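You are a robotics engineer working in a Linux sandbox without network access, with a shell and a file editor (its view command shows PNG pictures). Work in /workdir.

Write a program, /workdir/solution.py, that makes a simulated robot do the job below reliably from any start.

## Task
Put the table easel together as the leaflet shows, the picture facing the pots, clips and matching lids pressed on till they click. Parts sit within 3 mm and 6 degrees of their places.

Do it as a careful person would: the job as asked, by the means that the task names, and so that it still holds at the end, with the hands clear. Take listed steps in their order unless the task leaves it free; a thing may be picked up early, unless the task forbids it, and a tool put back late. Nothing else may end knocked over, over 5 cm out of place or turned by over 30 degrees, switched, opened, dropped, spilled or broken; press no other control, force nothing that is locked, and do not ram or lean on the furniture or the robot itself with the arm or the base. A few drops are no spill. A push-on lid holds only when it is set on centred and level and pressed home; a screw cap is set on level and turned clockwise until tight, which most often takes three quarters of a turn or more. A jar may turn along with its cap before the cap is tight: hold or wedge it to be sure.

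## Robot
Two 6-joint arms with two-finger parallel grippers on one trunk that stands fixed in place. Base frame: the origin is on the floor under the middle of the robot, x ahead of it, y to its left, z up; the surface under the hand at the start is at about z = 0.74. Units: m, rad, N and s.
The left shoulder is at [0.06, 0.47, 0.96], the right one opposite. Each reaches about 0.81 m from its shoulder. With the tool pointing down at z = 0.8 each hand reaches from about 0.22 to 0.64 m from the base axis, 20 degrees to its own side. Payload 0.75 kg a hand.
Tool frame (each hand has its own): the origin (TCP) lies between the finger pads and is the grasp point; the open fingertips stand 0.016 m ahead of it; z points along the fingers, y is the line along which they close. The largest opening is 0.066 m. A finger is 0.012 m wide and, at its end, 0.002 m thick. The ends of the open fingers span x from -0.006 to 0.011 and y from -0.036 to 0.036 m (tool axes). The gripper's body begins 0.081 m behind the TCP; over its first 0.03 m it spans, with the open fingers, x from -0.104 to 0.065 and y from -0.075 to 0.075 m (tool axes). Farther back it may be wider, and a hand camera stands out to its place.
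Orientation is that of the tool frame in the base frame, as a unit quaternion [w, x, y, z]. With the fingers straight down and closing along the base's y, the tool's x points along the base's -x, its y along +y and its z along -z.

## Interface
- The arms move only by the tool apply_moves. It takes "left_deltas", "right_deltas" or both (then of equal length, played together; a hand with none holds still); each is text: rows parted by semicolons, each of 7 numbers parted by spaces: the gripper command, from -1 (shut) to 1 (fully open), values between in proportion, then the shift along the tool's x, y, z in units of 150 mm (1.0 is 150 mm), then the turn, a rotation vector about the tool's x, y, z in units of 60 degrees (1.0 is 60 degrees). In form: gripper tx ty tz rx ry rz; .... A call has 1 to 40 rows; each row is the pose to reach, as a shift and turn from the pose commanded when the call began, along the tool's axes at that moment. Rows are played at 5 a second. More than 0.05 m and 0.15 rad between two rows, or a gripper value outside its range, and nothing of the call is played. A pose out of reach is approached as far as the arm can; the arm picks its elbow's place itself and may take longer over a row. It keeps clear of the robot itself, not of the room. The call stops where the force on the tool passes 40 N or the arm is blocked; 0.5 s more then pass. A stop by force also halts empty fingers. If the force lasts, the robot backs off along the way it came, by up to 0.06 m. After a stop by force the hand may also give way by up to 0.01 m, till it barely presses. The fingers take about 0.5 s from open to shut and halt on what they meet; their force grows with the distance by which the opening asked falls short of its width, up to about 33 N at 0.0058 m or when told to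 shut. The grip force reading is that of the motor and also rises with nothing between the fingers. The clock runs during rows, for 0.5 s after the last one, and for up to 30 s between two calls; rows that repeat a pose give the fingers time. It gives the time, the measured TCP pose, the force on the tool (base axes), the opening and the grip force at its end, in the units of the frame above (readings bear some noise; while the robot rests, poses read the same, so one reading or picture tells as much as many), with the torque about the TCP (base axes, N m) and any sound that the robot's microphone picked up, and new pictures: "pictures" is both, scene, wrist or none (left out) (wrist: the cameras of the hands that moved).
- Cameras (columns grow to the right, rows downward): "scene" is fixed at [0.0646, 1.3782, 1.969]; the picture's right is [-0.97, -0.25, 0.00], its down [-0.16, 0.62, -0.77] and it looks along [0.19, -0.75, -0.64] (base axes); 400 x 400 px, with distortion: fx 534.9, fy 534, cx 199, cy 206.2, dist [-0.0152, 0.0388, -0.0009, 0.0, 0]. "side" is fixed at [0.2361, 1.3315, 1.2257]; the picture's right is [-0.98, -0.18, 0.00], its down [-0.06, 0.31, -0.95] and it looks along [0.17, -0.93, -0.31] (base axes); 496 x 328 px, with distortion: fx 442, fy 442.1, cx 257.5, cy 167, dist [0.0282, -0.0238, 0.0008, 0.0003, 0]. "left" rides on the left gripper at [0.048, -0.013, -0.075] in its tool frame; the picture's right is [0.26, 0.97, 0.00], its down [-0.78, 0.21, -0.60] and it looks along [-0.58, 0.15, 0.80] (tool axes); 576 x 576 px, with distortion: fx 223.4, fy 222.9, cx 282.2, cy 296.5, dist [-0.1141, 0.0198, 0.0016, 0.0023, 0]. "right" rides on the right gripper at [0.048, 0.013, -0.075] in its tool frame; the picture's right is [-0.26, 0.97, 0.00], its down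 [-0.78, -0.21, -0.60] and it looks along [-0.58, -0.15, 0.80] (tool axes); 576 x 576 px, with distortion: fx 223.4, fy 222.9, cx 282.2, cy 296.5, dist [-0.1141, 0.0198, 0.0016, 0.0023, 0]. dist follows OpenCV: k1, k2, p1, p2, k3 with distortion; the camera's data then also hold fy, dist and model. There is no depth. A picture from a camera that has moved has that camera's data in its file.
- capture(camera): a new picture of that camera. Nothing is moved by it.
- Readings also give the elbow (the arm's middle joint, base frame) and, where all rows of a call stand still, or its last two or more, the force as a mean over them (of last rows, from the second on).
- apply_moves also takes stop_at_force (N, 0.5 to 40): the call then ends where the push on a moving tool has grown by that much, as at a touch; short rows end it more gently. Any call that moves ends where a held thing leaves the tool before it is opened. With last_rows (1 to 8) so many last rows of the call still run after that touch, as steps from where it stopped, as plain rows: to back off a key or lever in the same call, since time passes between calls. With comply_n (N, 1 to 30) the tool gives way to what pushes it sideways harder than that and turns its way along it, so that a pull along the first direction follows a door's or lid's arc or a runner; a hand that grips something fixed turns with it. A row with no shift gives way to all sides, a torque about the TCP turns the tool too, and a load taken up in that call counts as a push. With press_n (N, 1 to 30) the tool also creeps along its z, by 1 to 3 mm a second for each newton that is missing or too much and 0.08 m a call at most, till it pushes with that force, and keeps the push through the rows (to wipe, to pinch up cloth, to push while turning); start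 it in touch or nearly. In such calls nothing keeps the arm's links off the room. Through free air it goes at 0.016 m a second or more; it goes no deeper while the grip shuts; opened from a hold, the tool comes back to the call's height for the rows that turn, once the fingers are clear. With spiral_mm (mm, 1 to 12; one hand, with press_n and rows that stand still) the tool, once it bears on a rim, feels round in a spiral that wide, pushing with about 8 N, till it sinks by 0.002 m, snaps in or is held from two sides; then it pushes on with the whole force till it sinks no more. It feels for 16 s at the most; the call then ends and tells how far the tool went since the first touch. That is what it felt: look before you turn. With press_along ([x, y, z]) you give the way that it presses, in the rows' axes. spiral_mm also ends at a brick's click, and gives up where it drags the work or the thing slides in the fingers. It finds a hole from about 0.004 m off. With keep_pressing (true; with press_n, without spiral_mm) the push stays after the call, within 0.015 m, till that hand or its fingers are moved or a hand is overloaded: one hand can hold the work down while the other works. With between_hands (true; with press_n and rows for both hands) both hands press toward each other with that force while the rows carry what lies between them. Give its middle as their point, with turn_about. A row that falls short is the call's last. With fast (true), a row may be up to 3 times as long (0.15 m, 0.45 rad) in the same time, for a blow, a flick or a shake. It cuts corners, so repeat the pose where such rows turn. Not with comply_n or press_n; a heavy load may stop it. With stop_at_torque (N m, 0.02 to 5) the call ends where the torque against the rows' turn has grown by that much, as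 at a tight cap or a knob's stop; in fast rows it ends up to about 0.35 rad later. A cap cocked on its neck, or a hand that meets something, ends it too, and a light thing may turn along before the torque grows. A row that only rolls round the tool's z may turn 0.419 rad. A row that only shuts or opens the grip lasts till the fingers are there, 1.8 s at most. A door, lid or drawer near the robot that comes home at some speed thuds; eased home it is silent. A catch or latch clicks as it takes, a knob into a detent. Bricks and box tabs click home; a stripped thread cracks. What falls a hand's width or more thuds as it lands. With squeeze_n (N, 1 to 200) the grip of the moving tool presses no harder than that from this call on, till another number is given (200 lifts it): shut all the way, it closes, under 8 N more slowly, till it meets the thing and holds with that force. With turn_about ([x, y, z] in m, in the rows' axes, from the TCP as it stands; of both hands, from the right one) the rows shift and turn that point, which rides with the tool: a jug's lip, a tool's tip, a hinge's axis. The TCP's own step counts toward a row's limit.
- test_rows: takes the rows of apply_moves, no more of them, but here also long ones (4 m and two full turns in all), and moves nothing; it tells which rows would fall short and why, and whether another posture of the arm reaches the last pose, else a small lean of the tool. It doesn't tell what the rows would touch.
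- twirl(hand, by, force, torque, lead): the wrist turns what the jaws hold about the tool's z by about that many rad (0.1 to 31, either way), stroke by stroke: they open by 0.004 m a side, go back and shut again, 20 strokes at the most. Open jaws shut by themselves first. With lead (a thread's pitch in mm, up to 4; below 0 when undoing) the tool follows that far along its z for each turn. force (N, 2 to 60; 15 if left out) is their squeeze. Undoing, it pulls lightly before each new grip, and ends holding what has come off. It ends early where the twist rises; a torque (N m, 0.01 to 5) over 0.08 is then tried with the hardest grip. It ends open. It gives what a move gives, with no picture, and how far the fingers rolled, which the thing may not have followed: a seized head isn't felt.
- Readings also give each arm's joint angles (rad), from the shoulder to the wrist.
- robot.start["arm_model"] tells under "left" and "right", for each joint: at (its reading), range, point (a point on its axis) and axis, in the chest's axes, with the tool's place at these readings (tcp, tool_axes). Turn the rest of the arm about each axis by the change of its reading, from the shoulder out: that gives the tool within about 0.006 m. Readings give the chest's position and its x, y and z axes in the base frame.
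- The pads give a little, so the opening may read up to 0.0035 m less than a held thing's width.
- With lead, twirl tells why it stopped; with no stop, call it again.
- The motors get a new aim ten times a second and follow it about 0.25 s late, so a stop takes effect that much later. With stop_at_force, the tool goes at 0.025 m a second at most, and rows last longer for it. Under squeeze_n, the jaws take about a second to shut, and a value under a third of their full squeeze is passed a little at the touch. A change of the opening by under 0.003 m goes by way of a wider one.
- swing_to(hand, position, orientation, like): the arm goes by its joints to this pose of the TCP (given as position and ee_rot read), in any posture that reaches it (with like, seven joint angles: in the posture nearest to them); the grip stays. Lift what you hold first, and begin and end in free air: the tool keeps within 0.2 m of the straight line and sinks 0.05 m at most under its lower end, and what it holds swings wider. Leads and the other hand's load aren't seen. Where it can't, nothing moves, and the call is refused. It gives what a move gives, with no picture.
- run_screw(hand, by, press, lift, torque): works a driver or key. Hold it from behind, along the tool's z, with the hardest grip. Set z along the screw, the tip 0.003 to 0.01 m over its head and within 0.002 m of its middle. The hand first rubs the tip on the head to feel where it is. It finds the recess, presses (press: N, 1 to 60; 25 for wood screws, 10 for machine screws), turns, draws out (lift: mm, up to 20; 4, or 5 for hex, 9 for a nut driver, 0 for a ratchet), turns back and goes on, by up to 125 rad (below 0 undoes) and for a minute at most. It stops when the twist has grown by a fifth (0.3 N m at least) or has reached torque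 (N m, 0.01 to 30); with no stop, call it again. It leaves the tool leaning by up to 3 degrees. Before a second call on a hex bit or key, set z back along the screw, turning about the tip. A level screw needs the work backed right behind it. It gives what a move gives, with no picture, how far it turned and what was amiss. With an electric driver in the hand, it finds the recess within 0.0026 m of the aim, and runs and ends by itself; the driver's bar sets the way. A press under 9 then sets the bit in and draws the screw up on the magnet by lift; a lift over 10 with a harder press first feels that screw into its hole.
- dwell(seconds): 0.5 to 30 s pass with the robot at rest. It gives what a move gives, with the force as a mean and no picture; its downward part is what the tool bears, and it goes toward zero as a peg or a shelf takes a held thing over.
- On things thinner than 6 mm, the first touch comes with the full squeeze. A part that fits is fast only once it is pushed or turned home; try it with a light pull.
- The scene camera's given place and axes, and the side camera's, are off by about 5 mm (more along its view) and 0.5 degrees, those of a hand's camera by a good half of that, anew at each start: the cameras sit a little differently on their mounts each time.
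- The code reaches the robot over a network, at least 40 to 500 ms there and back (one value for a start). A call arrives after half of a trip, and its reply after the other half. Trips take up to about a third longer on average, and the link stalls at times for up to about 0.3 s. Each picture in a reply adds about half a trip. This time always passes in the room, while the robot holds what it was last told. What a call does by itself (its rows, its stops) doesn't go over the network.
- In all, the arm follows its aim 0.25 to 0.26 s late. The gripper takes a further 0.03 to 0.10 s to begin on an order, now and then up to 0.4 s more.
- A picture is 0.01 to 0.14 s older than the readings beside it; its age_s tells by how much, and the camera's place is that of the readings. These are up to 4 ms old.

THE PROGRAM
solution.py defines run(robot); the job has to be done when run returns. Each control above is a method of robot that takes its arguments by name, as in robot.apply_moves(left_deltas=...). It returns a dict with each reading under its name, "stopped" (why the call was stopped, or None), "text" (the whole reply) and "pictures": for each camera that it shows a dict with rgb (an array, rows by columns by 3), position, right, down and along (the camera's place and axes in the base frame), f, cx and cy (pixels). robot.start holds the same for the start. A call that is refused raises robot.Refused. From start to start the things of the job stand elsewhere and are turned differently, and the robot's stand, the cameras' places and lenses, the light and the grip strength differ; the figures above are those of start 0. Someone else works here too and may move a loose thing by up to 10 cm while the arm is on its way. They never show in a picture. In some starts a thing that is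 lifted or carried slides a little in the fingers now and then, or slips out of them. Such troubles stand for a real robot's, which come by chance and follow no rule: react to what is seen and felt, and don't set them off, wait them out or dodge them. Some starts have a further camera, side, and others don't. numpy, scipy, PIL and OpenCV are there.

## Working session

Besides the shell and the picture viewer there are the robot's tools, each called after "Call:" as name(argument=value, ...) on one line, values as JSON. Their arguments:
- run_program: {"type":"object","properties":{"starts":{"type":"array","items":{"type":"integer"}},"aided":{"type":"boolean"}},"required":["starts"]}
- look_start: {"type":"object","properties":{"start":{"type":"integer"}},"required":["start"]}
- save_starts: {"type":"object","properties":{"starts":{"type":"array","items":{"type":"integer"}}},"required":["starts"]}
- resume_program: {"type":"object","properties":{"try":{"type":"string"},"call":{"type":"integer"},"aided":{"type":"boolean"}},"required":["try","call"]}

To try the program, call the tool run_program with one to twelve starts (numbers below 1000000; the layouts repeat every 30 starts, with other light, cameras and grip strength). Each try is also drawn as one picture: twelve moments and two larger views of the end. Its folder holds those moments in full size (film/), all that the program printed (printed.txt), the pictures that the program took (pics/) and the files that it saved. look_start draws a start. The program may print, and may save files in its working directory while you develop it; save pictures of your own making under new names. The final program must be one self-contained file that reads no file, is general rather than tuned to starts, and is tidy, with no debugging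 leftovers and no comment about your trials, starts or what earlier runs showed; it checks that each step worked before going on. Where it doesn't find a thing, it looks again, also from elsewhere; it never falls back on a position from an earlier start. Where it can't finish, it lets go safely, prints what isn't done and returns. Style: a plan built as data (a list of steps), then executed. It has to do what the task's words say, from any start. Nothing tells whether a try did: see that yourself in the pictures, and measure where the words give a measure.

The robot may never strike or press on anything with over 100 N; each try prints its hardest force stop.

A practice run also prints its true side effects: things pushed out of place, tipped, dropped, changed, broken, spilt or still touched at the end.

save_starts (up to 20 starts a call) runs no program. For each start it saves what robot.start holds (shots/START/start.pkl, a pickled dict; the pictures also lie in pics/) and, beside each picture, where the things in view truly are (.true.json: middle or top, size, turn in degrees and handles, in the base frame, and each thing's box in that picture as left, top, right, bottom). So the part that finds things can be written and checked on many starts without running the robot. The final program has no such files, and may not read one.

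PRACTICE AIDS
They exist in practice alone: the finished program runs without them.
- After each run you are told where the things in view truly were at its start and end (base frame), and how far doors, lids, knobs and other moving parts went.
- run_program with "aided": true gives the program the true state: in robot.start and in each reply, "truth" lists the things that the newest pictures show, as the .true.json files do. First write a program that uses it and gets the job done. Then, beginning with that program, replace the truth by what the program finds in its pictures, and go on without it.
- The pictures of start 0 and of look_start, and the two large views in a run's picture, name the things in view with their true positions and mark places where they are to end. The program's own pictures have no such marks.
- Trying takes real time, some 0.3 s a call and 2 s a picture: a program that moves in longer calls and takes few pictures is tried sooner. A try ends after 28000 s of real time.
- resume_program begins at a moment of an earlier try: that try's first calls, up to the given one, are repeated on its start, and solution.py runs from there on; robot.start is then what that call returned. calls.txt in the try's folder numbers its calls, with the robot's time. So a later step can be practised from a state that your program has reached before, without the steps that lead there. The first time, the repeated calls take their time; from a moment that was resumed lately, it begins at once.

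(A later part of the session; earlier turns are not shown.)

```bash
cd /workdir && cat src/a_pose.py src/b_kin.py src/c_shape.py src/d_parts.py
```

```text
"""Puts the table easel together.

The hand cameras find every part by fitting its known shape to colours and edges. The arms are calibrated
against the easel's base, the base is turned to where both arms reach it, and each part is then picked up,
lined up over its place under both hand cameras, pressed home and checked.
"""
import copy
import itertools
from dataclasses import dataclass

import cv2
import numpy as np
from scipy.ndimage import gaussian_filter1d
from scipy.optimize import least_squares
from scipy.sparse import csr_matrix
from scipy.sparse.csgraph import dijkstra
from scipy.spatial import cKDTree
from scipy.spatial.distance import cdist
from scipy.spatial.transform import Rotation

MM = 1e-3
DEG = np.pi / 180
TABLE = 0.74
X, Y, Z = np.eye(3)
norm = np.linalg.norm
RANDOM = np.random.default_rng(0)


class Trouble(Exception):
    """A step did not go as planned."""


# ---------------------------------------------------------------- poses (4 x 4 matrices, single or stacked)

def pose(place=(0, 0, 0), turn=(0, 0, 0)):
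    """The pose with this origin and rotation vector."""
    place, turn = np.broadcast_arrays(np.asarray(place, float), np.asarray(turn, float))
    T = np.zeros(place.shape[:-1] + (4, 4))
    T[..., :3, :3] = Rotation.from_rotvec(turn.reshape(-1, 3).copy()).as_matrix().reshape(place.shape + (3,))
    T[..., :3, 3] = place
    T[..., 3, 3] = 1
    return T


def spin(axis, angle):
    return pose(turn=np.multiply.outer(angle, axis))


def frame(place, x, y, z):
    T = np.eye(4)
    u, _, v = np.linalg.svd(np.column_stack([x, y, z]))
    T[:3, :3], T[:3, 3] = u @ v, place
    return T


def inv(T):
    return np.linalg.inv(T)


def apply(T, points):
    return points @ np.swapaxes(T[..., :3, :3], -1, -2) + T[..., None, :3, 3]


def nudge(T, twist):
    """T shifted, and turned about its own origin, along the outer axes."""
    out = pose(turn=twist[..., 3:]) @ T
    out[..., :3, 3] = T[..., :3, 3] + twist[..., :3]
    return out


def shifted(T, by):
    return pose(by) @ T


def twist_to(A, B):
    """The twist that nudges A to B."""
    turn = Rotation.from_matrix(B[..., :3, :3] @ np.swapaxes(A[..., :3, :3], -1, -2)).as_rotvec()
    return np.concatenate([B[..., :3, 3] - A[..., :3, 3], turn], -1)


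def apart(A, B):
    """Distance and angle between two poses."""
    twist = twist_to(A, B)
    return norm(twist[..., :3], axis=-1), norm(twist[..., 3:], axis=-1)


def yaw_of(T):
    return np.arctan2(T[..., 1, 0], T[..., 0, 0])


def wrap(angle):
    return (angle + np.pi) % (2 * np.pi) - np.pi


def unit(v):
    return v / (norm(v, axis=-1, keepdims=True) + 1e-12)


def dot(a, b):
    return (a * b).sum(-1)


def spread(shift, turn):
    """Standard deviations of a pose, from mm and degrees (one number or three each)."""
    return np.r_[np.broadcast_to(shift, 3) * MM, np.broadcast_to(turn, 3) * DEG]


# ---------------------------------------------------------------- the arms' kinematics

UPPER_ARM, FOREARM, HAND = np.hypot(0.3, 0.05955), 0.3, 0.1998
ELBOW_BEND = np.arctan2(0.05955, 0.3)
LOWEST = np.array([-2.9, -1.6, 0.2, -2.3, 0.22, -2.9])
HIGHEST = np.array([2.9, 1.15, 2.9, 2.3, 2.08, 2.9])
REACH = 0.585


def turned(axis, angle):
    """Like spin about a base axis, but quicker for many angles."""
    T = np.zeros(np.shape(angle) + (4, 4)) + np.eye(4)
    i, j = (axis + 1) % 3, (axis + 2) % 3
    T[..., i, i] = T[..., j, j] = np.cos(angle)
    T[..., j, i] = np.sin(angle)
    T[..., i, j] = -np.sin(angle)
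    return T


class Chain:
    """An ideal arm. Joint angles are the six that move; they may be stacked."""

    def __init__(self, side):
        self.side = side
        self.shoulder = np.array([0.06, 0.47 * side, 0.96])

    def links(self, q):
        """Poses of the turret, the forearm (at the elbow), the wrist and the tool."""
        q = np.moveaxis(q, -1, 0)
        turret = shifted(turned(2, -self.side * q[0]), self.shoulder)
        forearm = turret @ turned(1, q[1] + ELBOW_BEND) @ shifted(turned(1, q[2] - ELBOW_BEND), Z * UPPER_ARM)
        wrist = forearm @ shifted(turned(2, -self.side * q[3]), Z * FOREARM)
        return turret, forearm, wrist, wrist @ turned(1, q[4]) @ shifted(turned(2, -self.side * q[5]), Z * HAND)

    def tool(self, q):
        return self.links(q)[3]

    def stretch(self, T):
        return norm(T[..., :3, 3] - T[..., :3, 2] * HAND - self.shoulder, axis=-1)

    def joints(self, T):
        x, y, z = np.moveaxis(T[..., :3, 3] - T[..., :3, 2] * HAND - self.shoulder, -1, 0)
        span = self.stretch(T)
        corner = lambda near, far: np.arccos(np.clip((near ** 2 + span ** 2 - far ** 2) / (2 * near * span), -1, 1))
        heading, slope = np.arctan2(y, x), np.arctan2(np.hypot(x, y), z)
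        lift, fore = slope - corner(UPPER_ARM, FOREARM) - ELBOW_BEND, slope + corner(FOREARM, UPPER_ARM)
        M = turned(1, -fore) @ turned(2, -heading) @ T
        return np.stack([-self.side * heading, lift, fore - lift, -self.side * np.arctan2(M[..., 1, 2], M[..., 0, 2]),
                         np.arccos(np.clip(M[..., 2, 2], -1, 1)), -self.side * np.arctan2(M[..., 2, 1], -M[..., 2, 0])], -1)

    def levers(self, q):
        """The lever with which the arm's weight loads each joint."""
        turret, forearm, wrist, tool = self.links(q)
        elbow, joint, hand = forearm[..., :3, 3], wrist[..., :3, 3], wrist[..., :3, 3] + 0.09 * tool[..., :3, 2]
        ahead, moment = turret[..., :3, 0], np.cross(Z, hand - joint)
        out = np.zeros(np.shape(q))
        out[..., 1] = dot(0.4 * elbow + 0.3 * joint + 0.3 * hand - self.shoulder, ahead)
        out[..., 2] = dot((joint + hand) / 2 - elbow, ahead)
        out[..., 3] = -self.side * dot(moment, wrist[..., :3, 2])
        out[..., 4] = dot(moment, wrist[..., :3, 1])
        return out

    def rest_offset(self, q, direction):
        """Where soft joints with friction come to rest, relative to their command, after moving in a direction."""
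        levers = self.levers(q)
        middle = [0, 0.006, 0.007, 0, 0.0005, -0.0007] + levers * [0, 0.05, 0, 0.09, 0.03, 0]
        return middle - direction * ([0.003, 0.010, 0.009, 0.004, 0.0055, 0.0042] + levers * [0, 0.03, 0, 0, 0, 0])


# ---------------------------------------------------------------- shapes

class Shape:
    """A rigid shape, as points along its edges (to match with pictures) and triangles (to tell what hides what).

    It is drawn in mm and kept in m."""
    SPACING = 2.5

    def __init__(self):
        self.edges, self.facets = [], []

    def edge(self, a, b, normal, other, convex=True):
        count = max(1, int(norm(b - a) / self.SPACING))
        for t in (np.arange(count) + 0.5) / count:
            self.edges.append(np.r_[(a + t * (b - a)) * MM, unit(b - a), normal, other, convex, norm(b - a) / count * MM])

    def face(self, loop, normal, weight=1):
        """A fan of signed triangles, so that concave faces and holes need no cutting up."""
        fan = [(loop[0], b, c) for b, c in zip(loop[1:], loop[2:])]
        areas = np.array([np.cross(b - a, c - a) @ normal for a, b, c in fan])
        for (a, b, c), area in zip(fan, areas):
            if abs(area) > 1e-9:
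                self.facets.append(np.r_[a * MM, b * MM, c * MM, normal, weight * np.sign(area * areas.sum())])

    def prism(self, outline, axis, low, high, pocket=False, top=None):
        """An outline drawn out along an axis, where it may taper to `top`; a pocket is cut into the face at `high`."""
        up = np.eye(3)[axis]
        lower = np.insert(np.array(outline, float), axis, low, axis=1)
        upper = np.insert(np.array(outline if top is None else top, float), axis, high, axis=1)
        after = np.roll(lower, -1, 0)
        walls = unit(np.cross(after - lower, upper - lower)) * np.sign(np.cross(lower, after).sum(0) @ up) * (-1 if pocket else 1)
        self.face(upper, up, -1 if pocket else 1)
        self.face(lower, up if pocket else -up)
        for i in range(len(lower)):
            self.face(np.array([lower[i - 1], lower[i], upper[i], upper[i - 1]]), walls[i - 1])
            self.edge(upper[i - 1], upper[i], up, walls[i - 1])
            if not pocket:
                self.edge(lower[i - 1], lower[i], -up, walls[i - 1])
                self.edge(lower[i], upper[i], walls[i - 1], walls[i], (after[i] - lower[i]) @ walls[i - 1] < 0)
        return self

    def lathe(self, profile, count=32):
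        """A closed profile of (radius, height), going up on the outside, turned about z."""
        profile = np.array(profile, float)
        ring = lambda r, z, shift=0: np.insert(circle(0, 0, r, count, shift), 2, z, axis=1)
        steps = unit(np.roll(profile, -1, 0) - profile)
        normals = [ring(dz, -dr, 0.5) for dr, dz in steps]
        for k, (radius, height) in enumerate(profile):
            here, there = ring(radius, height), ring(*profile[(k + 1) % len(profile)])
            convex = steps[k - 1, 0] * steps[k, 1] > steps[k - 1, 1] * steps[k, 0]
            for i in range(count):
                if radius > 0 or norm(there[i, :2]) > 0:
                    self.face(np.array([here[i - 1], here[i], there[i], there[i - 1]]), normals[k][i - 1])
                if radius > 0:
                    self.edge(here[i - 1], here[i], normals[k - 1][i - 1], normals[k][i - 1], convex)
                if steps[k, 1] > 0.9 and radius > 0:
                    self.edge(here[i], there[i], normals[k][i - 1], normals[k][i])
        return self

    def paint(self, outline, axis, level, facing):
        """A border between two colours on a face."""
        loop = np.insert(np.array(outline, float), axis, level, axis=1)
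        for i in range(len(loop)):
            self.edge(loop[i - 1], loop[i], facing * np.eye(3)[axis], facing * np.eye(3)[axis], False)
        return self

    def done(self):
        edges, facets = np.array(self.edges), np.array(self.facets)
        self.points, self.tangents, self.normals, self.others = np.split(edges[:, :12], 4, 1)
        self.convex, self.lengths = edges[:, 12] > 0, edges[:, 13]
        bend = dot(self.normals, self.others)
        self.sharp = (bend < 0.6) | (bend > 0.99999)
        self.ranks = np.arange(len(edges)) * 0.618034 % 1
        self.corners, self.facing, self.weights = facets[:, :9].reshape(-1, 3, 3), facets[:, 9:12], facets[:, 12]
        self.low, self.high = self.corners.min((0, 1)), self.corners.max((0, 1))
        self.middle, self.radius = (self.low + self.high) / 2, norm(self.high - self.low) / 2
        return self

    def hides(self, eye, points):
        """Which points the shape hides from the eye (all in its own frame)."""
        rays = points - eye
        hidden = np.zeros(len(points), bool)
        near = norm(np.cross(unit(rays), self.middle - eye), axis=1) < self.radius
        if near.any():
            depth = dot(self.corners[:, 0] - eye, self.facing)
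            front = depth < 0
            a, b, c = np.moveaxis(self.corners[front] - eye, 1, 0)
            rays = rays[near]
            sides = [rays @ np.cross(u, v).T > 0 for u, v in ((a, b), (b, c), (c, a))]
            before = (rays - unit(rays) * 0.7 * MM) @ self.facing[front].T < depth[front]
            hidden[near] = ((sides[0] == sides[1]) & (sides[1] == sides[2]) & before) @ self.weights[front] > 0.5
        return hidden


def circle(x, y, radius, count=24, shift=0):
    angles = (np.arange(count) + shift) * 2 * np.pi / count
    return np.c_[x + radius * np.cos(angles), y + radius * np.sin(angles)]


def rectangle(x0, x1, y0, y1):
    return [(x0, y0), (x1, y0), (x1, y1), (x0, y1)]


def notch(start, end, rim, floor, chamfer):
    """The corners of a notch whose mouth is chamfered, in the order from start to end."""
    wide, deep = chamfer * np.sign(end - start), rim + chamfer * np.sign(floor - rim)
    return [(start - wide, rim), (start, deep), (start, floor), (end, floor), (end, deep), (end + wide, rim)]


# ---------------------------------------------------------------- the parts (drawn in mm)

def box(x0, x1, y0, y1, z0, z1, radius=0, tip=0):
    """A box, grown sideways by a radius and tipped about x: its pose, its half sizes and the radius."""
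    low, high = np.array([x0, y0, z0]) * MM, np.array([x1, y1, z1]) * MM
    return pose((low + high) / 2, X * tip * DEG), (high - low) / 2, radius * MM


def grips(points, closing, width, angles=range(-90, 91, 10)):
    """Tool poses that pinch these points, from above and leaning to either side, each with the width between the pads."""
    ahead = frame((0, 0, 0), np.cross(closing, -Z), closing, -Z) if abs(closing[2]) < 0.5 else frame((0, 0, 0), X, Z, -Y)
    return [(pose(np.array(point) * MM) @ ahead @ spin(Y, angle * DEG) @ spin(Z, flip) @ pose(-PINCH), width * MM)
            for point in points for angle in angles for flip in (0, np.pi)]


class Kind:
    """What is known of a sort of thing: its shape, its colour, boxes that enclose it, and how it can lie and be held."""

    def __init__(self, name, colour, shape, boxes, turns=1, lying=(), fitting=(), other=(), tilts=()):
        self.name, self.colour, self.shape, self.boxes = name, colour, shape.done(), boxes
        self.symmetries = spin(Z, np.arange(turns) * 2 * np.pi / turns)
        self.round = turns > 2
        # A thin thing can also be pinched askew: it tilts by an angle about some height, if the fingers gape so much more.
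        tilted = [(turn @ pose(Z * z * MM, X * sign * angle * DEG) @ pose(-Z * z * MM), gape * MM)
                  for angle, z, gape in tilts for sign in (-1, 1) for turn in self.symmetries]
        self.variants = np.array([*self.symmetries, *[T for T, _ in tilted]])
        self.gapes = 2 * PLAY + np.array([0] * turns + [gape for _, gape in tilted])
        stances = [np.eye(4)] + [pose(turn=np.array(turn) * DEG) for turn in lying]
        self.stances = [shifted(T, Z * (TABLE - apply(T, shape.points)[:, 2].min())) for T in stances]
        self.grips = np.array([T for T, _ in [*fitting, *other]])
        self.widths = np.array([width for _, width in [*fitting, *other]])
        self.fitting = np.arange(len(self.grips)) < len(fitting)
        self.skin = shape.points[shape.ranks < shape.lengths / (12 * MM)]


def finger_section(sign, width, x0, x1, y0, y1):
    return rectangle(x0, x1, sign * (width / MM / 2 + y0), sign * (width / MM / 2 + y1))


def finger(sign, width):
    """The corners of a finger's blade and of its root, in the tool's frame."""
    layer = lambda z, *bounds: np.insert(finger_section(sign, width, *bounds), 2, z, axis=1) * MM
    return (np.vstack([layer(16, *BLADE_TIP), layer(-40, *BLADE_ROOT)]), np.vstack([layer(z, -28, 25, 6.5, 27.5) for z in (-39, -70)]))


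def fingertips_shape():
    shape = Shape()
    for sign in (-1, 1):
        shape.prism(finger_section(sign, OPEN, *BLADE_ROOT), 2, -40, 16, top=finger_section(sign, OPEN, *BLADE_TIP))
    shape.edges = [edge for edge in shape.edges if edge[2] > -26 * MM]
    return shape


OPEN = 0.066
PLAY = 0.006  # the least gap between an open finger and the thing
BLADE_TIP, BLADE_ROOT = (-2, 7.7, 0, 1.65), (-22.8, 18.8, 5.7, 26.5)
FINGERTIPS = Kind('fingertips', None, fingertips_shape(), [])
FINGERTIPS.shape.sharp[:] = False
PINCH = np.array([2.8, 0, 11]) * MM
WELLS, PAINTS = (-75, 0, 75), ('yellow', 'red', 'brown')
SLOPE = 15 * DEG
ALL_ROUND = range(-180, 180, 15)


def base_shape():
    shape = Shape().prism(rectangle(-130, 130, -102.5, 102.5), 2, 0, 20)
    for x in (-90, 90):
        shape.prism(rectangle(x - 5, x + 5, 12, 72.6), 2, 6, 20, pocket=True)
    for x in WELLS:
        shape.prism(circle(x, -67.5, 21), 2, 6, 20, pocket=True).paint(circle(x, -67.5, 29), 2, 20, 1)
    return shape


def side_shape():
    tab = [(-16.5, 13), (-16.5, 3), (-13.5, 0), (40.4, 0), (43.4, 3), (43.4, 13)]
    top = [(63.5, 13), (50.3, 153), *notch(35.5, 25.4, 153, 140.8, 2), (4.3, 153)]
    foot = [(-26.6, 36.8), *notch(-37.5, -47.6, 36.8, 24.7, 2), (-63.5, 36.8), (-63.5, 13)]
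    return Shape().prism(tab + top + foot, 0, -4.5, 4.5)


def rail_shape():
    bottom = [(-110, 0), *notch(-95.1, -84.9, 0, 10, 2), *notch(84.9, 95.1, 0, 10, 2), (110, 0)]
    return Shape().prism(bottom + [(110, 34), (-110, 34)], 1, -4.5, 4.5)


def picture_shape():
    top = [(105, 148), *notch(76, 44.3, 148, 143, 1.8), *notch(-44.3, -76, 148, 143, 1.8), (-105, 148)]
    shape = Shape().prism([(-105, 0), (105, 0)] + top, 1, -3, 3)
    for outline in rectangle(-97.5, 97.5, 9.5, 138.1), circle(-35, 84, 11.5), circle(39, 71.1, 9.1):
        shape.paint(outline, 1, -3, -1)
    return shape


def rest_shape():
    bar = [(-75, 10), (75, 10), (75, 26), *[p for y in (52, 0, -52) for p in notch(y + 5, y - 5, 26, 14, 0.1)], (-75, 26)]
    return Shape().prism(rectangle(-75, 75, -75, 75), 2, 0, 10).prism(bar, 0, -70, -50).prism(bar, 0, 50, 70)


BASE = Kind('base', 'bright', base_shape(), [box(-130, 130, -102.5, 102.5, 0, 20)],
            other=grips([(-37.5, -67.5, 16), (37.5, -67.5, 16)], X, 33, range(-40, 41, 10)))
SIDE = Kind('side', 'green', side_shape(),
            [box(-4.5, 4.5, -63.5, 63.5, 13, 37), box(-4.5, 4.5, -16.5, 43.4, 0, 13), box(-4.5, 4.5, 4, 57, 37, 153),
             box(-4.5, 4.5, -11, 21, 31, 151, tip=-15), box(-4.5, 4.5, 40, 58, 14, 152, tip=5.4)],
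            lying=[(0, 90, 0), (0, -90, 0)],
            fitting=grips([(0, 13.5, z) for z in (50, 75, 100, 120)], X, 9),
            other=grips([(0, 45, 60), (0, 35, 115), (0, -5, 35)], X, 9, ALL_ROUND)
            + grips([(0, 25, 130)], Y, 53, ALL_ROUND) + grips([(0, -30, 25)], Z, 24, ALL_ROUND))
RAIL = Kind('rail', 'orange', rail_shape(), [box(-110, 110, -4.5, 4.5, 0, 34)], 2, lying=[(90, 0, 0)],
            fitting=grips([(x, 0, 20) for x in (0, 20, 40, 60)], Y, 9) + grips([(x, 0, 17) for x in (0, 30)], Z, 34, ALL_ROUND),
            other=grips([(80, 0, 20), (100, 0, 20)], Y, 9) + grips([(65, 0, 17)], Z, 34, ALL_ROUND), tilts=[(18, 20, 8), (36, 20, 18)])
PICTURE = Kind('picture', 'pale', picture_shape(), [box(-105, 105, -3, 3, 0, 148)], lying=[(-90, 0, 0), (90, 0, 0)],
               fitting=grips([(x, 0, 132) for x in (-88, -30, 0, 30, 88)], Y, 6),
               other=grips([(-85, 0, 100), (85, 0, 100)], Y, 6, range(-120, 121, 15)), tilts=[(9, 6, 44), (19, 70, 48), (28, 95, 48)])
CLIP = Kind('clip', 'grey', Shape().prism([(-9, 0), *notch(-3.4, 3.4, 0, 16, 2.3), (9, 0), (9, 30), (-9, 30)], 0, -15, 15),
            [box(-15, 15, -9, 9, 0, 30)], 2, lying=[(90, 0, 0), (0, 90, 0), (180, 0, 0)],
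            fitting=grips([(0, 0, 20)], Y, 18),
            other=grips([(0, 0, 15)], Y, 18, ALL_ROUND) + grips([(0, 0, 20)], X, 30, ALL_ROUND) + grips([(0, 0, 15)], Z, 30, ALL_ROUND))
POT_SHAPE = Shape().lathe([(0, 0), (18, 0), (20, 2), (20, 35.3), (17.7, 35.3), (17.7, 44), (15, 44), (15, 37), (0, 37)])
LID_SHAPE = Shape().lathe([(18.5, 0), (22, 0), (22, 12.6), (7.2, 12.6), (7.2, 9), (18.5, 9)])
POTS = {colour: Kind(colour + ' pot', colour, POT_SHAPE, [box(0, 0, 0, 0, 0, 44, 20)], 24, lying=[(90, 0, 0)],
                     fitting=grips([(0, 0, 25)], Y, 40, range(0, 61, 5)), other=grips([(0, 0, 18)], Y, 40, ALL_ROUND))
        for colour in PAINTS}
LIDS = {colour: Kind(colour + ' lid', colour, LID_SHAPE, [box(0, 0, 0, 0, 0, 12.6, 22)], 24,
                     fitting=grips([(0, 0, 8.5)], Y, 44, range(0, 61, 5)), other=grips([(0, 0, 6.3)], Y, 44, ALL_ROUND))
        for colour in PAINTS}
BLOCK = Kind('slotted block', 'brown', Shape().prism(rectangle(-70, 70, -57.5, 57.5), 2, 0, 30), [box(-70, 70, -57.5, 57.5, 0, 30)], 2)
REST = Kind('slotted rest', 'brown', rest_shape(), [box(-75, 75, -75, 75, 0, 14), box(-70, -50, -75, 75, 0, 26), box(50, 70, -75, 75, 0, 26)], 2)
LEAFLET = Kind('leaflet', 'pale', Shape().prism([(-96.5, 0), (-95.5, 0), (45, 265), (44, 265)], 0, -210, 210),
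               [box(-210, 210, -29, -22, -18, 283, tip=-28), box(-210, 210, -90, 97, 0, 12), box(-210, 210, 0, 97, 0, 170)])


class Thing:
    """A thing on the table. Its pose is kept relative to what carries it: a hand, the base, or nothing."""

    def __init__(self, kind, T):
        self.kind, self.carrier, self.relative = kind, None, T

    @property
    def T(self):
        return self.relative if self.carrier is None else self.carrier.T @ self.relative

    @T.setter
    def T(self, T):
        self.relative = T if self.carrier is None else inv(self.carrier.T) @ T

    def ride(self, carrier):
        T, self.carrier = self.T, carrier
        self.T = T

    def boxes(self, T=None):
        T = self.T if T is None else T
        return [(T @ place, half, radius) for place, half, radius in self.kind.boxes]


# ---------------------------------------------------------------- distances

TABLE_TOP = box(-2000, 2000, -2000, 2000, 0, TABLE / MM)
TRUNK = [box(-200, 178, -600, 600, 780, 842), box(60, 60, 470, 470, 830, 1000, 85), box(60, 60, -470, -470, 830, 1000, 85)]


def distances(points, solid):
    """Signed distances of points from a box."""
    T, half, radius = solid
    over = abs((points - T[:3, 3]) @ T[:3, :3]) - half
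    x, y, z = over[..., 0], over[..., 1], over[..., 2]
    flat = np.hypot(np.maximum(x, 0), np.maximum(y, 0)) + np.minimum(np.maximum(x, y), 0) - radius
    return np.hypot(np.maximum(flat, 0), np.maximum(z, 0)) + np.minimum(np.maximum(flat, z), 0)


def clearance(centres, radii, boxes, enough=0.04):
    """For each set of balls, the least distance to any box, up to `enough`."""
    least = np.full(len(centres), enough)
    if len(centres):
        low, high = centres.min(1) - np.max(radii) - enough, centres.max(1) + np.max(radii) + enough
        for solid in boxes:
            middle, extent = solid[0][:3, 3], abs(solid[0][:3, :3]) @ solid[1] + solid[2]
            near = ((low < middle + extent) & (high > middle - extent)).all(1) & (least > -0.02)
            if near.any():
                least[near] = np.minimum(least[near], (distances(centres[near], solid) - radii).min(1))
    return least


def hand_balls(width):
    """Balls (centre and radius) that fill the gripper, in the tool's frame, for one opening or several."""
    depth = np.array([0, 0.07, 0.15, 0.25, 0.37, 0.5, 0.65, 0.82, 1])[:, None]
    tips, roots = rectangle(-2, 7.7, 0, 1.7) + [(2.8, 0)], rectangle(-23, 21, 5.7, 26.5) + [(0, 5.7)]
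    blade = np.vstack([np.r_[tip, 16, 0] + depth * np.r_[np.subtract(root, tip), -56, 0] for tip, root in zip(tips, roots)])
    jaw = np.vstack([blade, [(x, 17, z, 12) for x in (-19, -2, 15) for z in (-48, -66)]]) * MM
    jaw = jaw + np.multiply.outer(width, [[0, 0.5, 0, 0]])
    body = [(x, y, -92, 14) for x in (-8, 8) for y in range(-60, 61, 20)] + [(x, y, -104, 15) for x in (-22, 20) for y in (-18, 18)]
    body += [(x, y, z, 0) for x in (-21, -7, 7, 21) for y in (-75, 75) for z in (-78, -102)] + [(50, y, -93, 19) for y in (-14, 14)]
    body += [(x, y, z, 25) for x, z in ((-92, -116), (-70, -110)) for y in (-8, 8)]
    body += [(-46, 0, -120, 18), (0, 0, -130, 42), (0, 0, -170, 36), (0, 0, -205, 40)]
    return np.concatenate([jaw, jaw * [1, -1, 1, 1], np.broadcast_to(np.array(body) * MM, jaw.shape[:-2] + (len(body), 4))], -2)
```

```bash
cd /workdir && cat src/e_view.py src/f_match.py src/f_seek.py
```

```text
# ---------------------------------------------------------------- pictures

TABLE_BLUE = np.array([130, 152, 178])
COLOURS = {  # hue (degrees), saturation and brightness, each from and to, in a light that makes the table TABLE_BLUE
    'blue': ((195, 255), (0.1, 0.5), (-0.8, 1)),
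    'green': ((97, 135), (0.3, 3), (-3, 0.3)),
    'yellow': ((70, 100), (0.3, 5), (-1.2, 1)),
    'orange': ((25, 66), (0.5, 4), (-1.3, 1)),
    'red': ((-15, 20), (0.3, 4), (-1.5, 1)),
    'brown': ((10, 60), (0.07, 0.8), (-1.6, 0)),
    'grey': ((170, 290), (0, 0.3), (-3, -0.45)),
    'dark': ((0, 360), (0, 0.4), (-4, -0.45)),
    'pale': ((10, 100), (0, 3), (-0.9, 1)),
    'bright': ((25, 100), (0, 0.7), (0, 1))}


def named_likeness(colour, levels):
    red, green, blue = np.moveaxis(levels, -1, 0)
    hues, saturations, brightnesses = COLOURS[colour]
    saturation, hue = np.hypot(red - green, green - blue), np.arctan2(green - blue, red - green) / DEG
    brightness = np.maximum(np.maximum(red, green), blue) - np.log(TABLE_BLUE[2], dtype=np.float32)
    off_hue = np.maximum(abs((hue - sum(hues) / 2 + 180) % 360 - 180) - (hues[1] - hues[0]) / 2, 0) * DEG
    beyond = lambda value, low, high: value - np.clip(value, low, high)
    return np.exp(-(off_hue * saturation / (0.03 + 0.06 * saturation)) ** 2 - (beyond(saturation, *saturations) / 0.07) ** 2
                  - (beyond(brightness, *brightnesses) / 0.12) ** 2)


class View:
    """A picture with its camera's lens and pose."""

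    def __init__(self, picture):
        self.rgb, self.T, self.blue = np.ascontiguousarray(picture['rgb']), np.eye(4), TABLE_BLUE
        self.focal = np.array([picture['f'], picture.get('fy', picture['f'])])
        self.centre = np.array([picture['cx'], picture['cy']]) - 0.7
        self.lens = np.array(picture['dist'], float)
        self.size = np.array(self.rgb.shape[1::-1])
        self.free = np.ones(self.rgb.shape[:2], np.uint8)

    def project(self, points, T=None):
        """Pixels of points; those behind the camera or far to its side land outside the picture."""
        T = self.T if T is None else T
        local = (points - T[:3, 3]) @ T[:3, :3]
        depth = np.maximum(local[..., 2], np.hypot(local[..., 0], local[..., 1]) / 2.5 + 1e-9)
        x, y = local[..., 0] / depth, local[..., 1] / depth
        k1, k2, p1, p2, k3 = self.lens
        r = x * x + y * y
        gain = 1 + r * (k1 + r * (k2 + r * k3))
        bent = [x * gain + 2 * p1 * x * y + p2 * (r + 2 * x * x), y * gain + p1 * (r + 2 * y * y) + 2 * p2 * x * y]
        return np.stack(bent, -1) * self.focal + self.centre

    def shows(self, pixels, border=4):
        inside = ((pixels > border) & (pixels < self.size - 1 - border)).all(-1)
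        column, row = np.moveaxis(np.where(inside[..., None], pixels + 0.5, 0).astype(int), -1, 0)
        return inside & (self.free[row, column] > 0)

    def colours(self, points):
        """The colours at those points that the picture shows, and which these are."""
        pixels = self.project(points)
        shown = self.shows(pixels)
        column, row = (pixels[shown] + 0.5).astype(int).T
        return self.rgb[row, column], shown

    def likeness(self, colour, rgb):
        """How much colours of this picture are like a named one, from 0 to 1; overexposed ones may be brighter than they read."""
        levels = np.log((np.maximum(rgb, 0, dtype=np.float32) + 4) * (TABLE_BLUE / (self.blue + 4)).astype(np.float32))
        likeness, clipped = named_likeness(colour, levels), (rgb > 249).any(-1)
        for more in ((0.3, 0.3, 0), (0.45, 0.15, 0), (0.15, 0.1, 0)):
            likeness[clipped] = np.maximum(likeness[clipped], named_likeness(colour, levels[clipped] + (rgb[clipped] > 249) * more))
        return likeness

    def outline(self, shape, T, blockers=(), spacing=4):
        """The visible edge points of a shape: their numbers, pixels, normals in the picture, and which lie on its rim."""
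        eye = apply(inv(T), self.T[:3, 3])[0]
        sight = eye - shape.points
        front, other = dot(shape.normals, sight) > 0, dot(shape.others, sight) > 0
        rim = (front != other) & shape.convex
        length = shape.lengths * norm(np.cross(shape.tangents, sight), axis=1) / dot(sight, sight) * self.focal[0]
        chosen = np.flatnonzero((rim | front & other & shape.sharp) & (shape.ranks < length / spacing))
        chosen = chosen[self.shows(self.project(apply(T, shape.points[chosen])))]
        for body, place in [(shape, T), *blockers]:
            local = apply(inv(place), np.vstack([self.T[:3, 3], apply(T, shape.points[chosen])]))
            chosen = chosen[~body.hides(local[0], local[1:])]
        points = shape.points[chosen]
        pixels = self.project(apply(T, points))
        along = unit(self.project(apply(T, points + shape.tangents[chosen] * 1e-5)) - pixels)
        normals = along[:, ::-1] * [1, -1]
        outward = np.cross(shape.tangents[chosen], sight[chosen])
        outward *= np.sign(dot(outward, shape.normals[chosen] + shape.others[chosen]))[:, None]
        normals[dot(normals, self.project(apply(T, points + outward * 1e-4)) - pixels) < 0] *= -1
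        past = points + unit(outward) * norm(sight[chosen], axis=1)[:, None] / self.focal[0]
        return chosen, pixels, normals, rim[chosen] & ~shape.hides(eye, eye + 3 * (past - eye))

    def peaks(self, colour, pixels, normals, rim, reach):
        """Edges along each normal, per half pixel: their exact offsets, and from 0 to 1 how well they suit a thing of this colour."""
        steps = np.arange(-np.ceil(reach) - 2, np.ceil(reach) + 2.1, 0.5)
        lines, across = pixels[:, None] + normals[:, None] * steps[:, None], normals[:, None, ::-1] * [1, -1]
        profiles = sum(cv2.remap(self.rgb, (lines + k * across).astype(np.float32), None, cv2.INTER_CUBIC,
                                 borderMode=cv2.BORDER_REPLICATE).astype(np.float32) for k in (-1, 0, 1)) / 3
        slope = norm(gaussian_filter1d(profiles, 1.3, axis=1, order=1), axis=2)[:, 3:-3] * 2
        before, here, after = slope[:, :-2], slope[:, 1:-1], slope[:, 2:]
        exact = steps[4:-4] + np.clip(0.25 * (before - after) / np.minimum(before - 2 * here + after, -1e-6), -0.3, 0.3)
        strength = ((here >= before) & (here > after) & (here > 3)) * here ** 2 / (here ** 2 + 45)
        if colour not in (None, 'pale', 'bright'):
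            likeness = self.likeness('dark' if colour == 'grey' else colour, profiles)
            inside, outside = np.maximum(likeness[:, :-8], likeness[:, 2:-6]), likeness[:, 8:]
            strength *= 0.25 + 0.75 * np.where(rim[:, None], inside * (1 - 0.4 * outside), np.maximum(inside, outside))
        return exact, strength

    def hide(self, points):
        """Takes the hull of these points out of what the picture shows."""
        pixels = self.project(points[(points - self.T[:3, 3]) @ self.T[:3, 2] > 0])
        if len(pixels) > 2:
            hull = cv2.convexHull(pixels.astype(np.int32))
            cv2.polylines(cv2.fillConvexPoly(self.free, hull, 0), [hull], True, 0, 9)

    def hide_balls(self, centres, radii):
        ranges = norm(centres - self.T[:3, 3], axis=1)
        ahead = (centres - self.T[:3, 3]) @ self.T[:3, 2] > 0.4 * ranges
        for pixel, radius in zip(self.project(centres[ahead]), (radii / ranges)[ahead] * self.focal[0]):
            cv2.circle(self.free, pixel.astype(int).tolist(), int(1.15 * radius) + 2, 0, -1)


# ---------------------------------------------------------------- fitting shapes to pictures

def edge_points(view, kind, T, blockers, origin):
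    """A thing's edge points in a picture, without those that could be mixed up with a parallel edge close by: their
    pixels and normals, which lie on its rim, and how far each moves along its normal per twist about an origin."""
    index, pixels, normals, rim = view.outline(kind.shape, T, blockers)
    i, j = cKDTree(pixels).query_pairs(4.5, output_type='ndarray').T
    gap = abs(dot(pixels[i] - pixels[j], normals[i]))
    close = (gap > 0.5) & (gap < 2.8) & (abs(dot(normals[i], normals[j])) > 0.95)
    keep = rim | ~np.isin(np.arange(len(index)), np.r_[i[close], j[close]])
    points, pixels, normals = apply(T, kind.shape.points[index[keep]]), pixels[keep], normals[keep]
    slope = np.stack([dot(view.project(points + axis * 1e-6) - pixels, normals) * 1e6 for axis in np.eye(3)], 1)
    return pixels, normals, rim[keep], np.hstack([slope, np.cross(points - origin, slope)])


def search(slopes, exact, strength, sd, count=240):
    """The twist under which most edge points meet an edge of the picture.

    Many guesses each pair one point after another with an edge, taking next a point that they are still unsure
    of; now and then the guesses that fit all points best replace the others."""
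    reach = (strength.shape[1] - 1) / 4
    twists, covariances = np.zeros((count, 6)), np.tile(np.diag(sd ** 2), (count, 1, 1))
    each, points = np.arange(count), np.arange(len(slopes))
    for blur in (5, 3.5, 2.5, 2):
        for _ in range(5):
            offered = RANDOM.integers(len(slopes), size=(count, 7))
            pulls = slopes[offered] @ covariances
            variances = dot(pulls, slopes[offered]) + 1.2
            best = each, variances.argmax(1)
            point, pull, variance = offered[best], pulls[best], variances[best][:, None]
            surprise = exact[point] - dot(slopes[point], twists)[:, None]
            odds = np.cumsum(strength[point] ** 2 * np.exp(-surprise ** 2 / variance / 2), 1)
            drawn = (odds < RANDOM.random((count, 1)) * (odds[:, -1:] + 0.08)).sum(1)
            gain = pull / variance * (drawn < odds.shape[1])[:, None]
            twists += gain * surprise[each, np.minimum(drawn, odds.shape[1] - 1)][:, None]
            covariances -= gain[:, :, None] * pull[:, None]
        table = np.pad(strength, ((0, 0), (12, 12)))
        table = np.max([np.roll(table, k, 1) * np.exp(-(k / blur) ** 2) for k in range(-6, 7)], 0)
        columns = np.clip(np.rint((twists @ slopes.T + reach) * 2 + 12).astype(int), 0, table.shape[1] - 1)
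        merit = table[points, columns].mean(1) - 0.004 * ((twists / sd) ** 2).sum(1)
        keep = np.argsort(-merit)[each % (count // 5)]
        twists, covariances = twists[keep], covariances[keep]
    return twists[0]


def match(views, parts, sd, blockers=(), pivot=None):
    """The motion that brings the edges of some parts (kind and pose) onto those of the pictures.

    It is sought within a few standard deviations, which hold in the pivot's frame, or else about the first part's origin."""
    start = pivot = pose(parts[0][1][:3, 3]) if pivot is None else pivot
    for scale in (1, 0.4, 0.16):
        motion = pivot @ inv(start)
        bodies = [(kind.shape, motion @ T) for kind, T in parts]
        seen = [(view, kind, edge_points(view, kind, motion @ T, [*blockers, *bodies[:k], *bodies[k + 1:]], pivot[:3, 3]))
                for view in views for k, (kind, T) in enumerate(parts)]
        slopes = np.vstack([points[3] for *_, points in seen]) @ np.kron(np.eye(2), pivot[:3, :3])
        if len(slopes) < 10:
            break
        reach = min(2.2 * np.percentile(norm(slopes * sd * scale, axis=1), 80), 40) + 2
        if scale == 1 or reach > 5:
            peaks = [view.peaks(kind.colour, *points[:3], reach) for view, kind, points in seen if len(points[0])]
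            pivot = pivot @ nudge(np.eye(4), search(slopes, *np.hstack(peaks), sd * scale))
    return pivot @ inv(start)


class Sighting:
    """A thing fitted to one picture from a pose that is nearly right: how well it fits, and what that tells about its pose."""

    def __init__(self, view, kind, T, sd, blockers=()):
        self.view, self.camera, self.T, self.quality, self.count = view, view.T, T, 0, 0
        for reach in (2.5, 1.6):
            pixels, normals, rim, slopes = edge_points(view, kind, self.T, blockers, self.T[:3, 3])
            if len(pixels) < 10:
                return
            exact, strength = view.peaks(kind.colour, pixels, normals, rim, reach)
            nearest = np.arange(len(pixels)), (strength * np.exp(-(exact / reach) ** 2)).argmax(1)
            offsets, strength, twist = exact[nearest], strength[nearest], np.zeros(6)
            for _ in range(4):
                weights = strength / (1 + ((offsets - slopes @ twist) * 3 / reach) ** 2)
                information, pull = slopes.T * weights @ slopes, slopes.T * weights @ offsets
                twist = np.linalg.solve(information + np.diag(sd ** -2), pull + twist_to(self.T, T) / sd ** 2)
            self.T = nudge(self.T, twist)
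        self.count = len(pixels)
        self.quality = np.mean(np.minimum(strength * 2, 1) * np.exp(-((offsets - slopes @ twist) / 1.1) ** 2))
        self.covariance = np.linalg.inv(information + np.diag(spread(100, 100) ** -2))
        self.best = self.covariance @ (pull - information @ twist)
        self.weigh(spread(0.05, 0.02))

    def weigh(self, slack):
        """Prepares `misfit` for a camera whose pose is unsure by so much."""
        lever = np.eye(6)
        lever[:3, 3:] = np.cross(self.T[:3, 3] - self.camera[:3, 3], np.eye(3))
        self.root = np.linalg.inv(np.linalg.cholesky(self.covariance + lever * slack ** 2 @ lever.T))
        return self

    def misfit(self, camera, T):
        """How far the picture disagrees with the camera and the thing being at these poses, in standard deviations."""
        return self.root @ (twist_to(self.T, self.camera @ inv(camera) @ T) - self.best)


def adjust(spreads, misfits):
    """The corrections, each about as large as its spread, under which the misfits are least."""
    sd = np.array(spreads)
    fit = least_squares(lambda x: np.concatenate([x, *misfits(x.reshape(sd.shape) * sd)]), np.zeros(sd.size),
                        loss='soft_l1', f_scale=2, ftol=1e-3, max_nfev=15, x_scale=10)
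    return fit.x.reshape(sd.shape) * sd


def locate(views, kind, T, sd, blockers=()):
    """The pose near T that fits several pictures best, its quality from 0 to 1, and how many edge points tell so."""
    found = match(views, [(kind, T)], sd, blockers) @ T
    slack = spread(1, 0.2)
    sightings = [Sighting(view, kind, found, np.minimum(sd, spread(1.5, 1)), blockers) for view in views]
    sightings = [sighting.weigh(slack) for sighting in sightings if sighting.count]
    if not sightings:
        return T, 0, 0
    counts = np.array([sighting.count for sighting in sightings])
    quality = np.average([sighting.quality for sighting in sightings], weights=np.sqrt(counts))
    twist, = adjust([sd], lambda x: [sighting.misfit(sighting.camera, nudge(T, x[0])) for sighting in sightings])
    return nudge(T, twist), quality, counts.sum()


# ---------------------------------------------------------------- finding things anywhere on the table

CELL = 5 * MM
GRID = np.stack(np.meshgrid(np.arange(0.1, 1.1, CELL), np.arange(-0.8, 0.8, CELL), [TABLE], indexing='ij'), -1)[:, :, 0]
LEVELS = np.array([6, 16, 28, 40, 70, 110]) * MM


def blockers_of(things):
    return [(thing.kind.shape, thing.T) for thing in things]


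def clearest(views, kind, T, blockers, most=4):
    """Those few views that show most of a thing."""
    counts = np.array([len(view.outline(kind.shape, T, blockers)[0]) for view in views])
    return [views[k] for k in np.argsort(-counts)[:most] if counts[k] >= max(10, counts.max() / 4)]


def collide(one, other):
    """Whether two things would be in each other; parts may sit in slots and wells."""
    slotted = {one.kind, other.kind} & {BASE, BLOCK, REST} or one.carrier or other.carrier
    return clearance(apply(one.T, one.kind.skin)[None], 0, other.boxes())[0] < (-0.018 if slotted else -0.004)


def painted(views, colour, T, points, facing):
    """How much these points on a face have this colour, in the views that see that face."""
    views = [view for view in views if (view.T[:3, 3] - apply(T, points)[0]) @ T[:3, :3] @ facing > 0]
    return np.concatenate([[0], *[view.likeness(colour, view.colours(apply(T, points))[0]) for view in views]]).mean()


def front_shown(views, kind, T):
    return painted(views, 'yellow', T, np.insert(circle(-35, 84, 19), 1, -3, axis=1) * MM, -Y) if kind is PICTURE else 0


class Evidence:
    """Maps of an area of the table, at several heights, of how well the pictures agree on a colour."""

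    def __init__(self, views, known=(), area=np.ones(GRID.shape[:2], bool)):
        self.views, self.known, self.area, self.samples = views, list(known), area, {}

    def sample(self, view, level, pale):
        """Cells that a view shows at a height with the table behind them (for pale things, the bare table), and their colours."""
        if (view, level, pale) not in self.samples:
            cells, eye = np.flatnonzero(self.area), view.T[:3, 3]
            points = GRID.reshape(-1, 3)[cells] + Z * level
            landing = eye + (points - eye) * (eye[2] - TABLE) / max(eye[2] - TABLE - level, 0.01)
            i, j = np.clip(np.rint((landing - GRID[0, 0])[:, :2] / CELL).astype(int), 0, np.subtract(self.area.shape, 1)).T
            keep = np.flatnonzero(self.area[i, j] & view.shows(view.project(points)))
            for thing in self.known:
                if pale or thing.kind.shape.high[2] > 0.1:
                    local = apply(inv(thing.T), np.vstack([eye, (landing if pale else points)[keep]]))
                    keep = keep[~thing.kind.shape.hides(local[0], local[1:])]
            self.samples[view, level, pale] = cells[keep].astype(np.int32), view.colours(points[keep])[0]
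        return self.samples[view, level, pale]

    def of(self, colour, level):
        total, weight = np.zeros(self.area.size), np.full(self.area.size, 0.2)
        for view in self.views:
            cells, rgb = self.sample(view, level, colour == 'pale')
            rays = view.T[:3, 3] - GRID.reshape(-1, 3)[cells] - Z * level
            worth = abs(rays[:, 2]) / (0.2 + norm(rays, axis=1)) ** 2
            total[cells] += worth * view.likeness(colour, rgb)
            weight[cells] += worth
        agreed = (total / weight).reshape(self.area.shape).astype(np.float32)
        for solid in [solid for thing in self.known for solid in thing.boxes()]:
            agreed[distances(GRID + Z * level, solid) < 4 * MM] = 0
        return agreed

    def table(self):
        """The cells that belong to the table."""
        blue = cv2.morphologyEx((self.of('blue', 0) > 0.5).astype(np.uint8), cv2.MORPH_OPEN, np.ones((5, 5)))
        _, labels, sizes, _ = cv2.connectedComponentsWithStats(blue)
        cells = np.argwhere(blue * (sizes[labels, cv2.CC_STAT_AREA] > 1500))
        if not len(cells):
            raise Trouble('the table is not in view')
        corners = cv2.boxPoints(cv2.minAreaRect(cells[:, ::-1].astype(np.int32)))
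        return cv2.erode(cv2.fillConvexPoly(np.zeros_like(blue), np.rint(corners).astype(np.int32), 1), np.ones((5, 5))) > 0

    def guesses(self, kind):
        """The poses at which a thing's colour fills its outline and stops there, each after its score, best first."""
        reach = np.arange(-int(kind.shape.radius / CELL) - 5, int(kind.shape.radius / CELL) + 6) * CELL
        patch = np.stack(np.meshgrid(reach, reach, [TABLE], indexing='ij'), -1)[:, :, 0]
        found = []
        for lying, stance in enumerate(kind.stances):
            height = 0.02 if kind is LEAFLET else apply(stance, kind.skin)[:, 2].max() - TABLE
            levels = {LEVELS[abs(LEVELS - share * height).argmin()] for share in (0.35, 0.75)}
            maps = {level: self.of(kind.colour, level) for level in levels}
            turns = 1 if lying else len(kind.symmetries)
            poses = spin(Z, np.arange(0, 360 / turns, 15 if turns > 2 else 10) * DEG) @ stance
            poses = shifted(poses, -apply(poses, kind.shape.middle)[:, 0] * [1, 1, 0])
            scores = np.zeros((len(poses), *GRID.shape[:2]), np.float32)
            for (score, T), level in itertools.product(zip(scores, poses), levels):
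                gap = np.min([distances(patch + Z * min(level, height), solid) for solid in Thing(kind, T).boxes()], 0)
                inside, around = gap < 2.5 * MM, (gap > 10 * MM) & (gap < 24 * MM)
                score += cv2.filter2D(maps[level], -1, inside / inside.sum() - 0.8 * around / around.sum()) / len(levels)
            best = scores.max(0)
            for i, j in np.argwhere((best == cv2.dilate(best, np.ones((7, 7)))) & (best > 0.12)):
                T = shifted(poses[scores[:, i, j].argmax()], GRID[i, j] * [1, 1, 0])
                found.append((best[i, j] - 0.06 * bool(lying), T))
        if kind is PICTURE:
            rests = [thing.T for thing in self.known if thing.kind is REST] or [T for _, T in self.guesses(REST)[:1]]
            found += [(0.7, T @ spin(Z, turn * np.pi / 2) @ pose((0, 0.052, 0.004))) for T in rests for turn in range(4)]
        return sorted(found, key=lambda guess: -guess[0])

    def find(self, kind, tries=9):
        """A thing of this kind that is not known yet, or None."""
        blockers, results = blockers_of(self.known), []
        for score, guess in self.guesses(kind)[:tries]:
            for T in ways_round(kind, guess):
                T, sd = self.seated(kind, T)
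                views = clearest(self.views, kind, T, blockers)
                if views:
                    T, quality, count = locate(views, kind, T, sd, blockers)
                    T, quality, count = locate(views, kind, T, sd / 2, blockers) if 0.4 < quality < 0.8 else (T, quality, count)
                    if quality > 0.48 and not any(collide(Thing(kind, T), thing) for thing in self.known):
                        results.append((quality + 0.3 * score - 3 / count + 0.15 * front_shown(views, kind, T), len(results), T))
            if results and max(results)[0] > 0.95:
                break
        if results and max(results)[0] > 0.68:
            self.known.append(Thing(kind, max(results)[2]))
            self.known[-1].quality = sorted(r[0] for r in results)[::-1]  # DEV
            return self.known[-1]

    def seated(self, kind, T):
        """A guess lifted onto what may bear it, and how unsure it is."""
        if kind in (SIDE, PICTURE, RAIL):
            return shifted(T, Z * 0.01), spread([*(8 + 14 * abs(T[:2, 0]) * (kind is not SIDE)), 8], [4, 4, 6])
        if kind is LEAFLET:
            return T, spread([15, 15, 2], [0.5, 0.5, 5])
        middle = apply(T, kind.shape.middle)[0]
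        floors = [apply(thing.T, thing.kind.skin)[:, 2].max() for thing in self.known if thing.kind in (BASE, BLOCK, REST)
                  and distances(np.r_[middle[:2], TABLE + 0.005], thing.boxes()[0]) < 0]
        return (shifted(T, Z * (max(floors) - TABLE)), spread(7, [5, 5, 10])) if floors else (T, spread([6, 6, 1.5], [0.7, 0.7, 10]))


def ways_round(kind, T):
    """The poses of a thing that fill the same outline as T."""
    about_middle = lambda turn: T @ pose(kind.shape.middle) @ turn @ pose(-kind.shape.middle)
    if kind is RAIL and abs(T[2, 2]) > 0.7:
        return [T, about_middle(spin(X, np.pi))]
    if kind.round and abs(T[2, 2]) > 0.7:
        return [T, about_middle(spin(X, np.pi))] if kind in LIDS.values() else [T]
    return [T, about_middle(spin(T[2, :3], np.pi / (2 if kind in (CLIP, BLOCK, REST) else 1)))]
```

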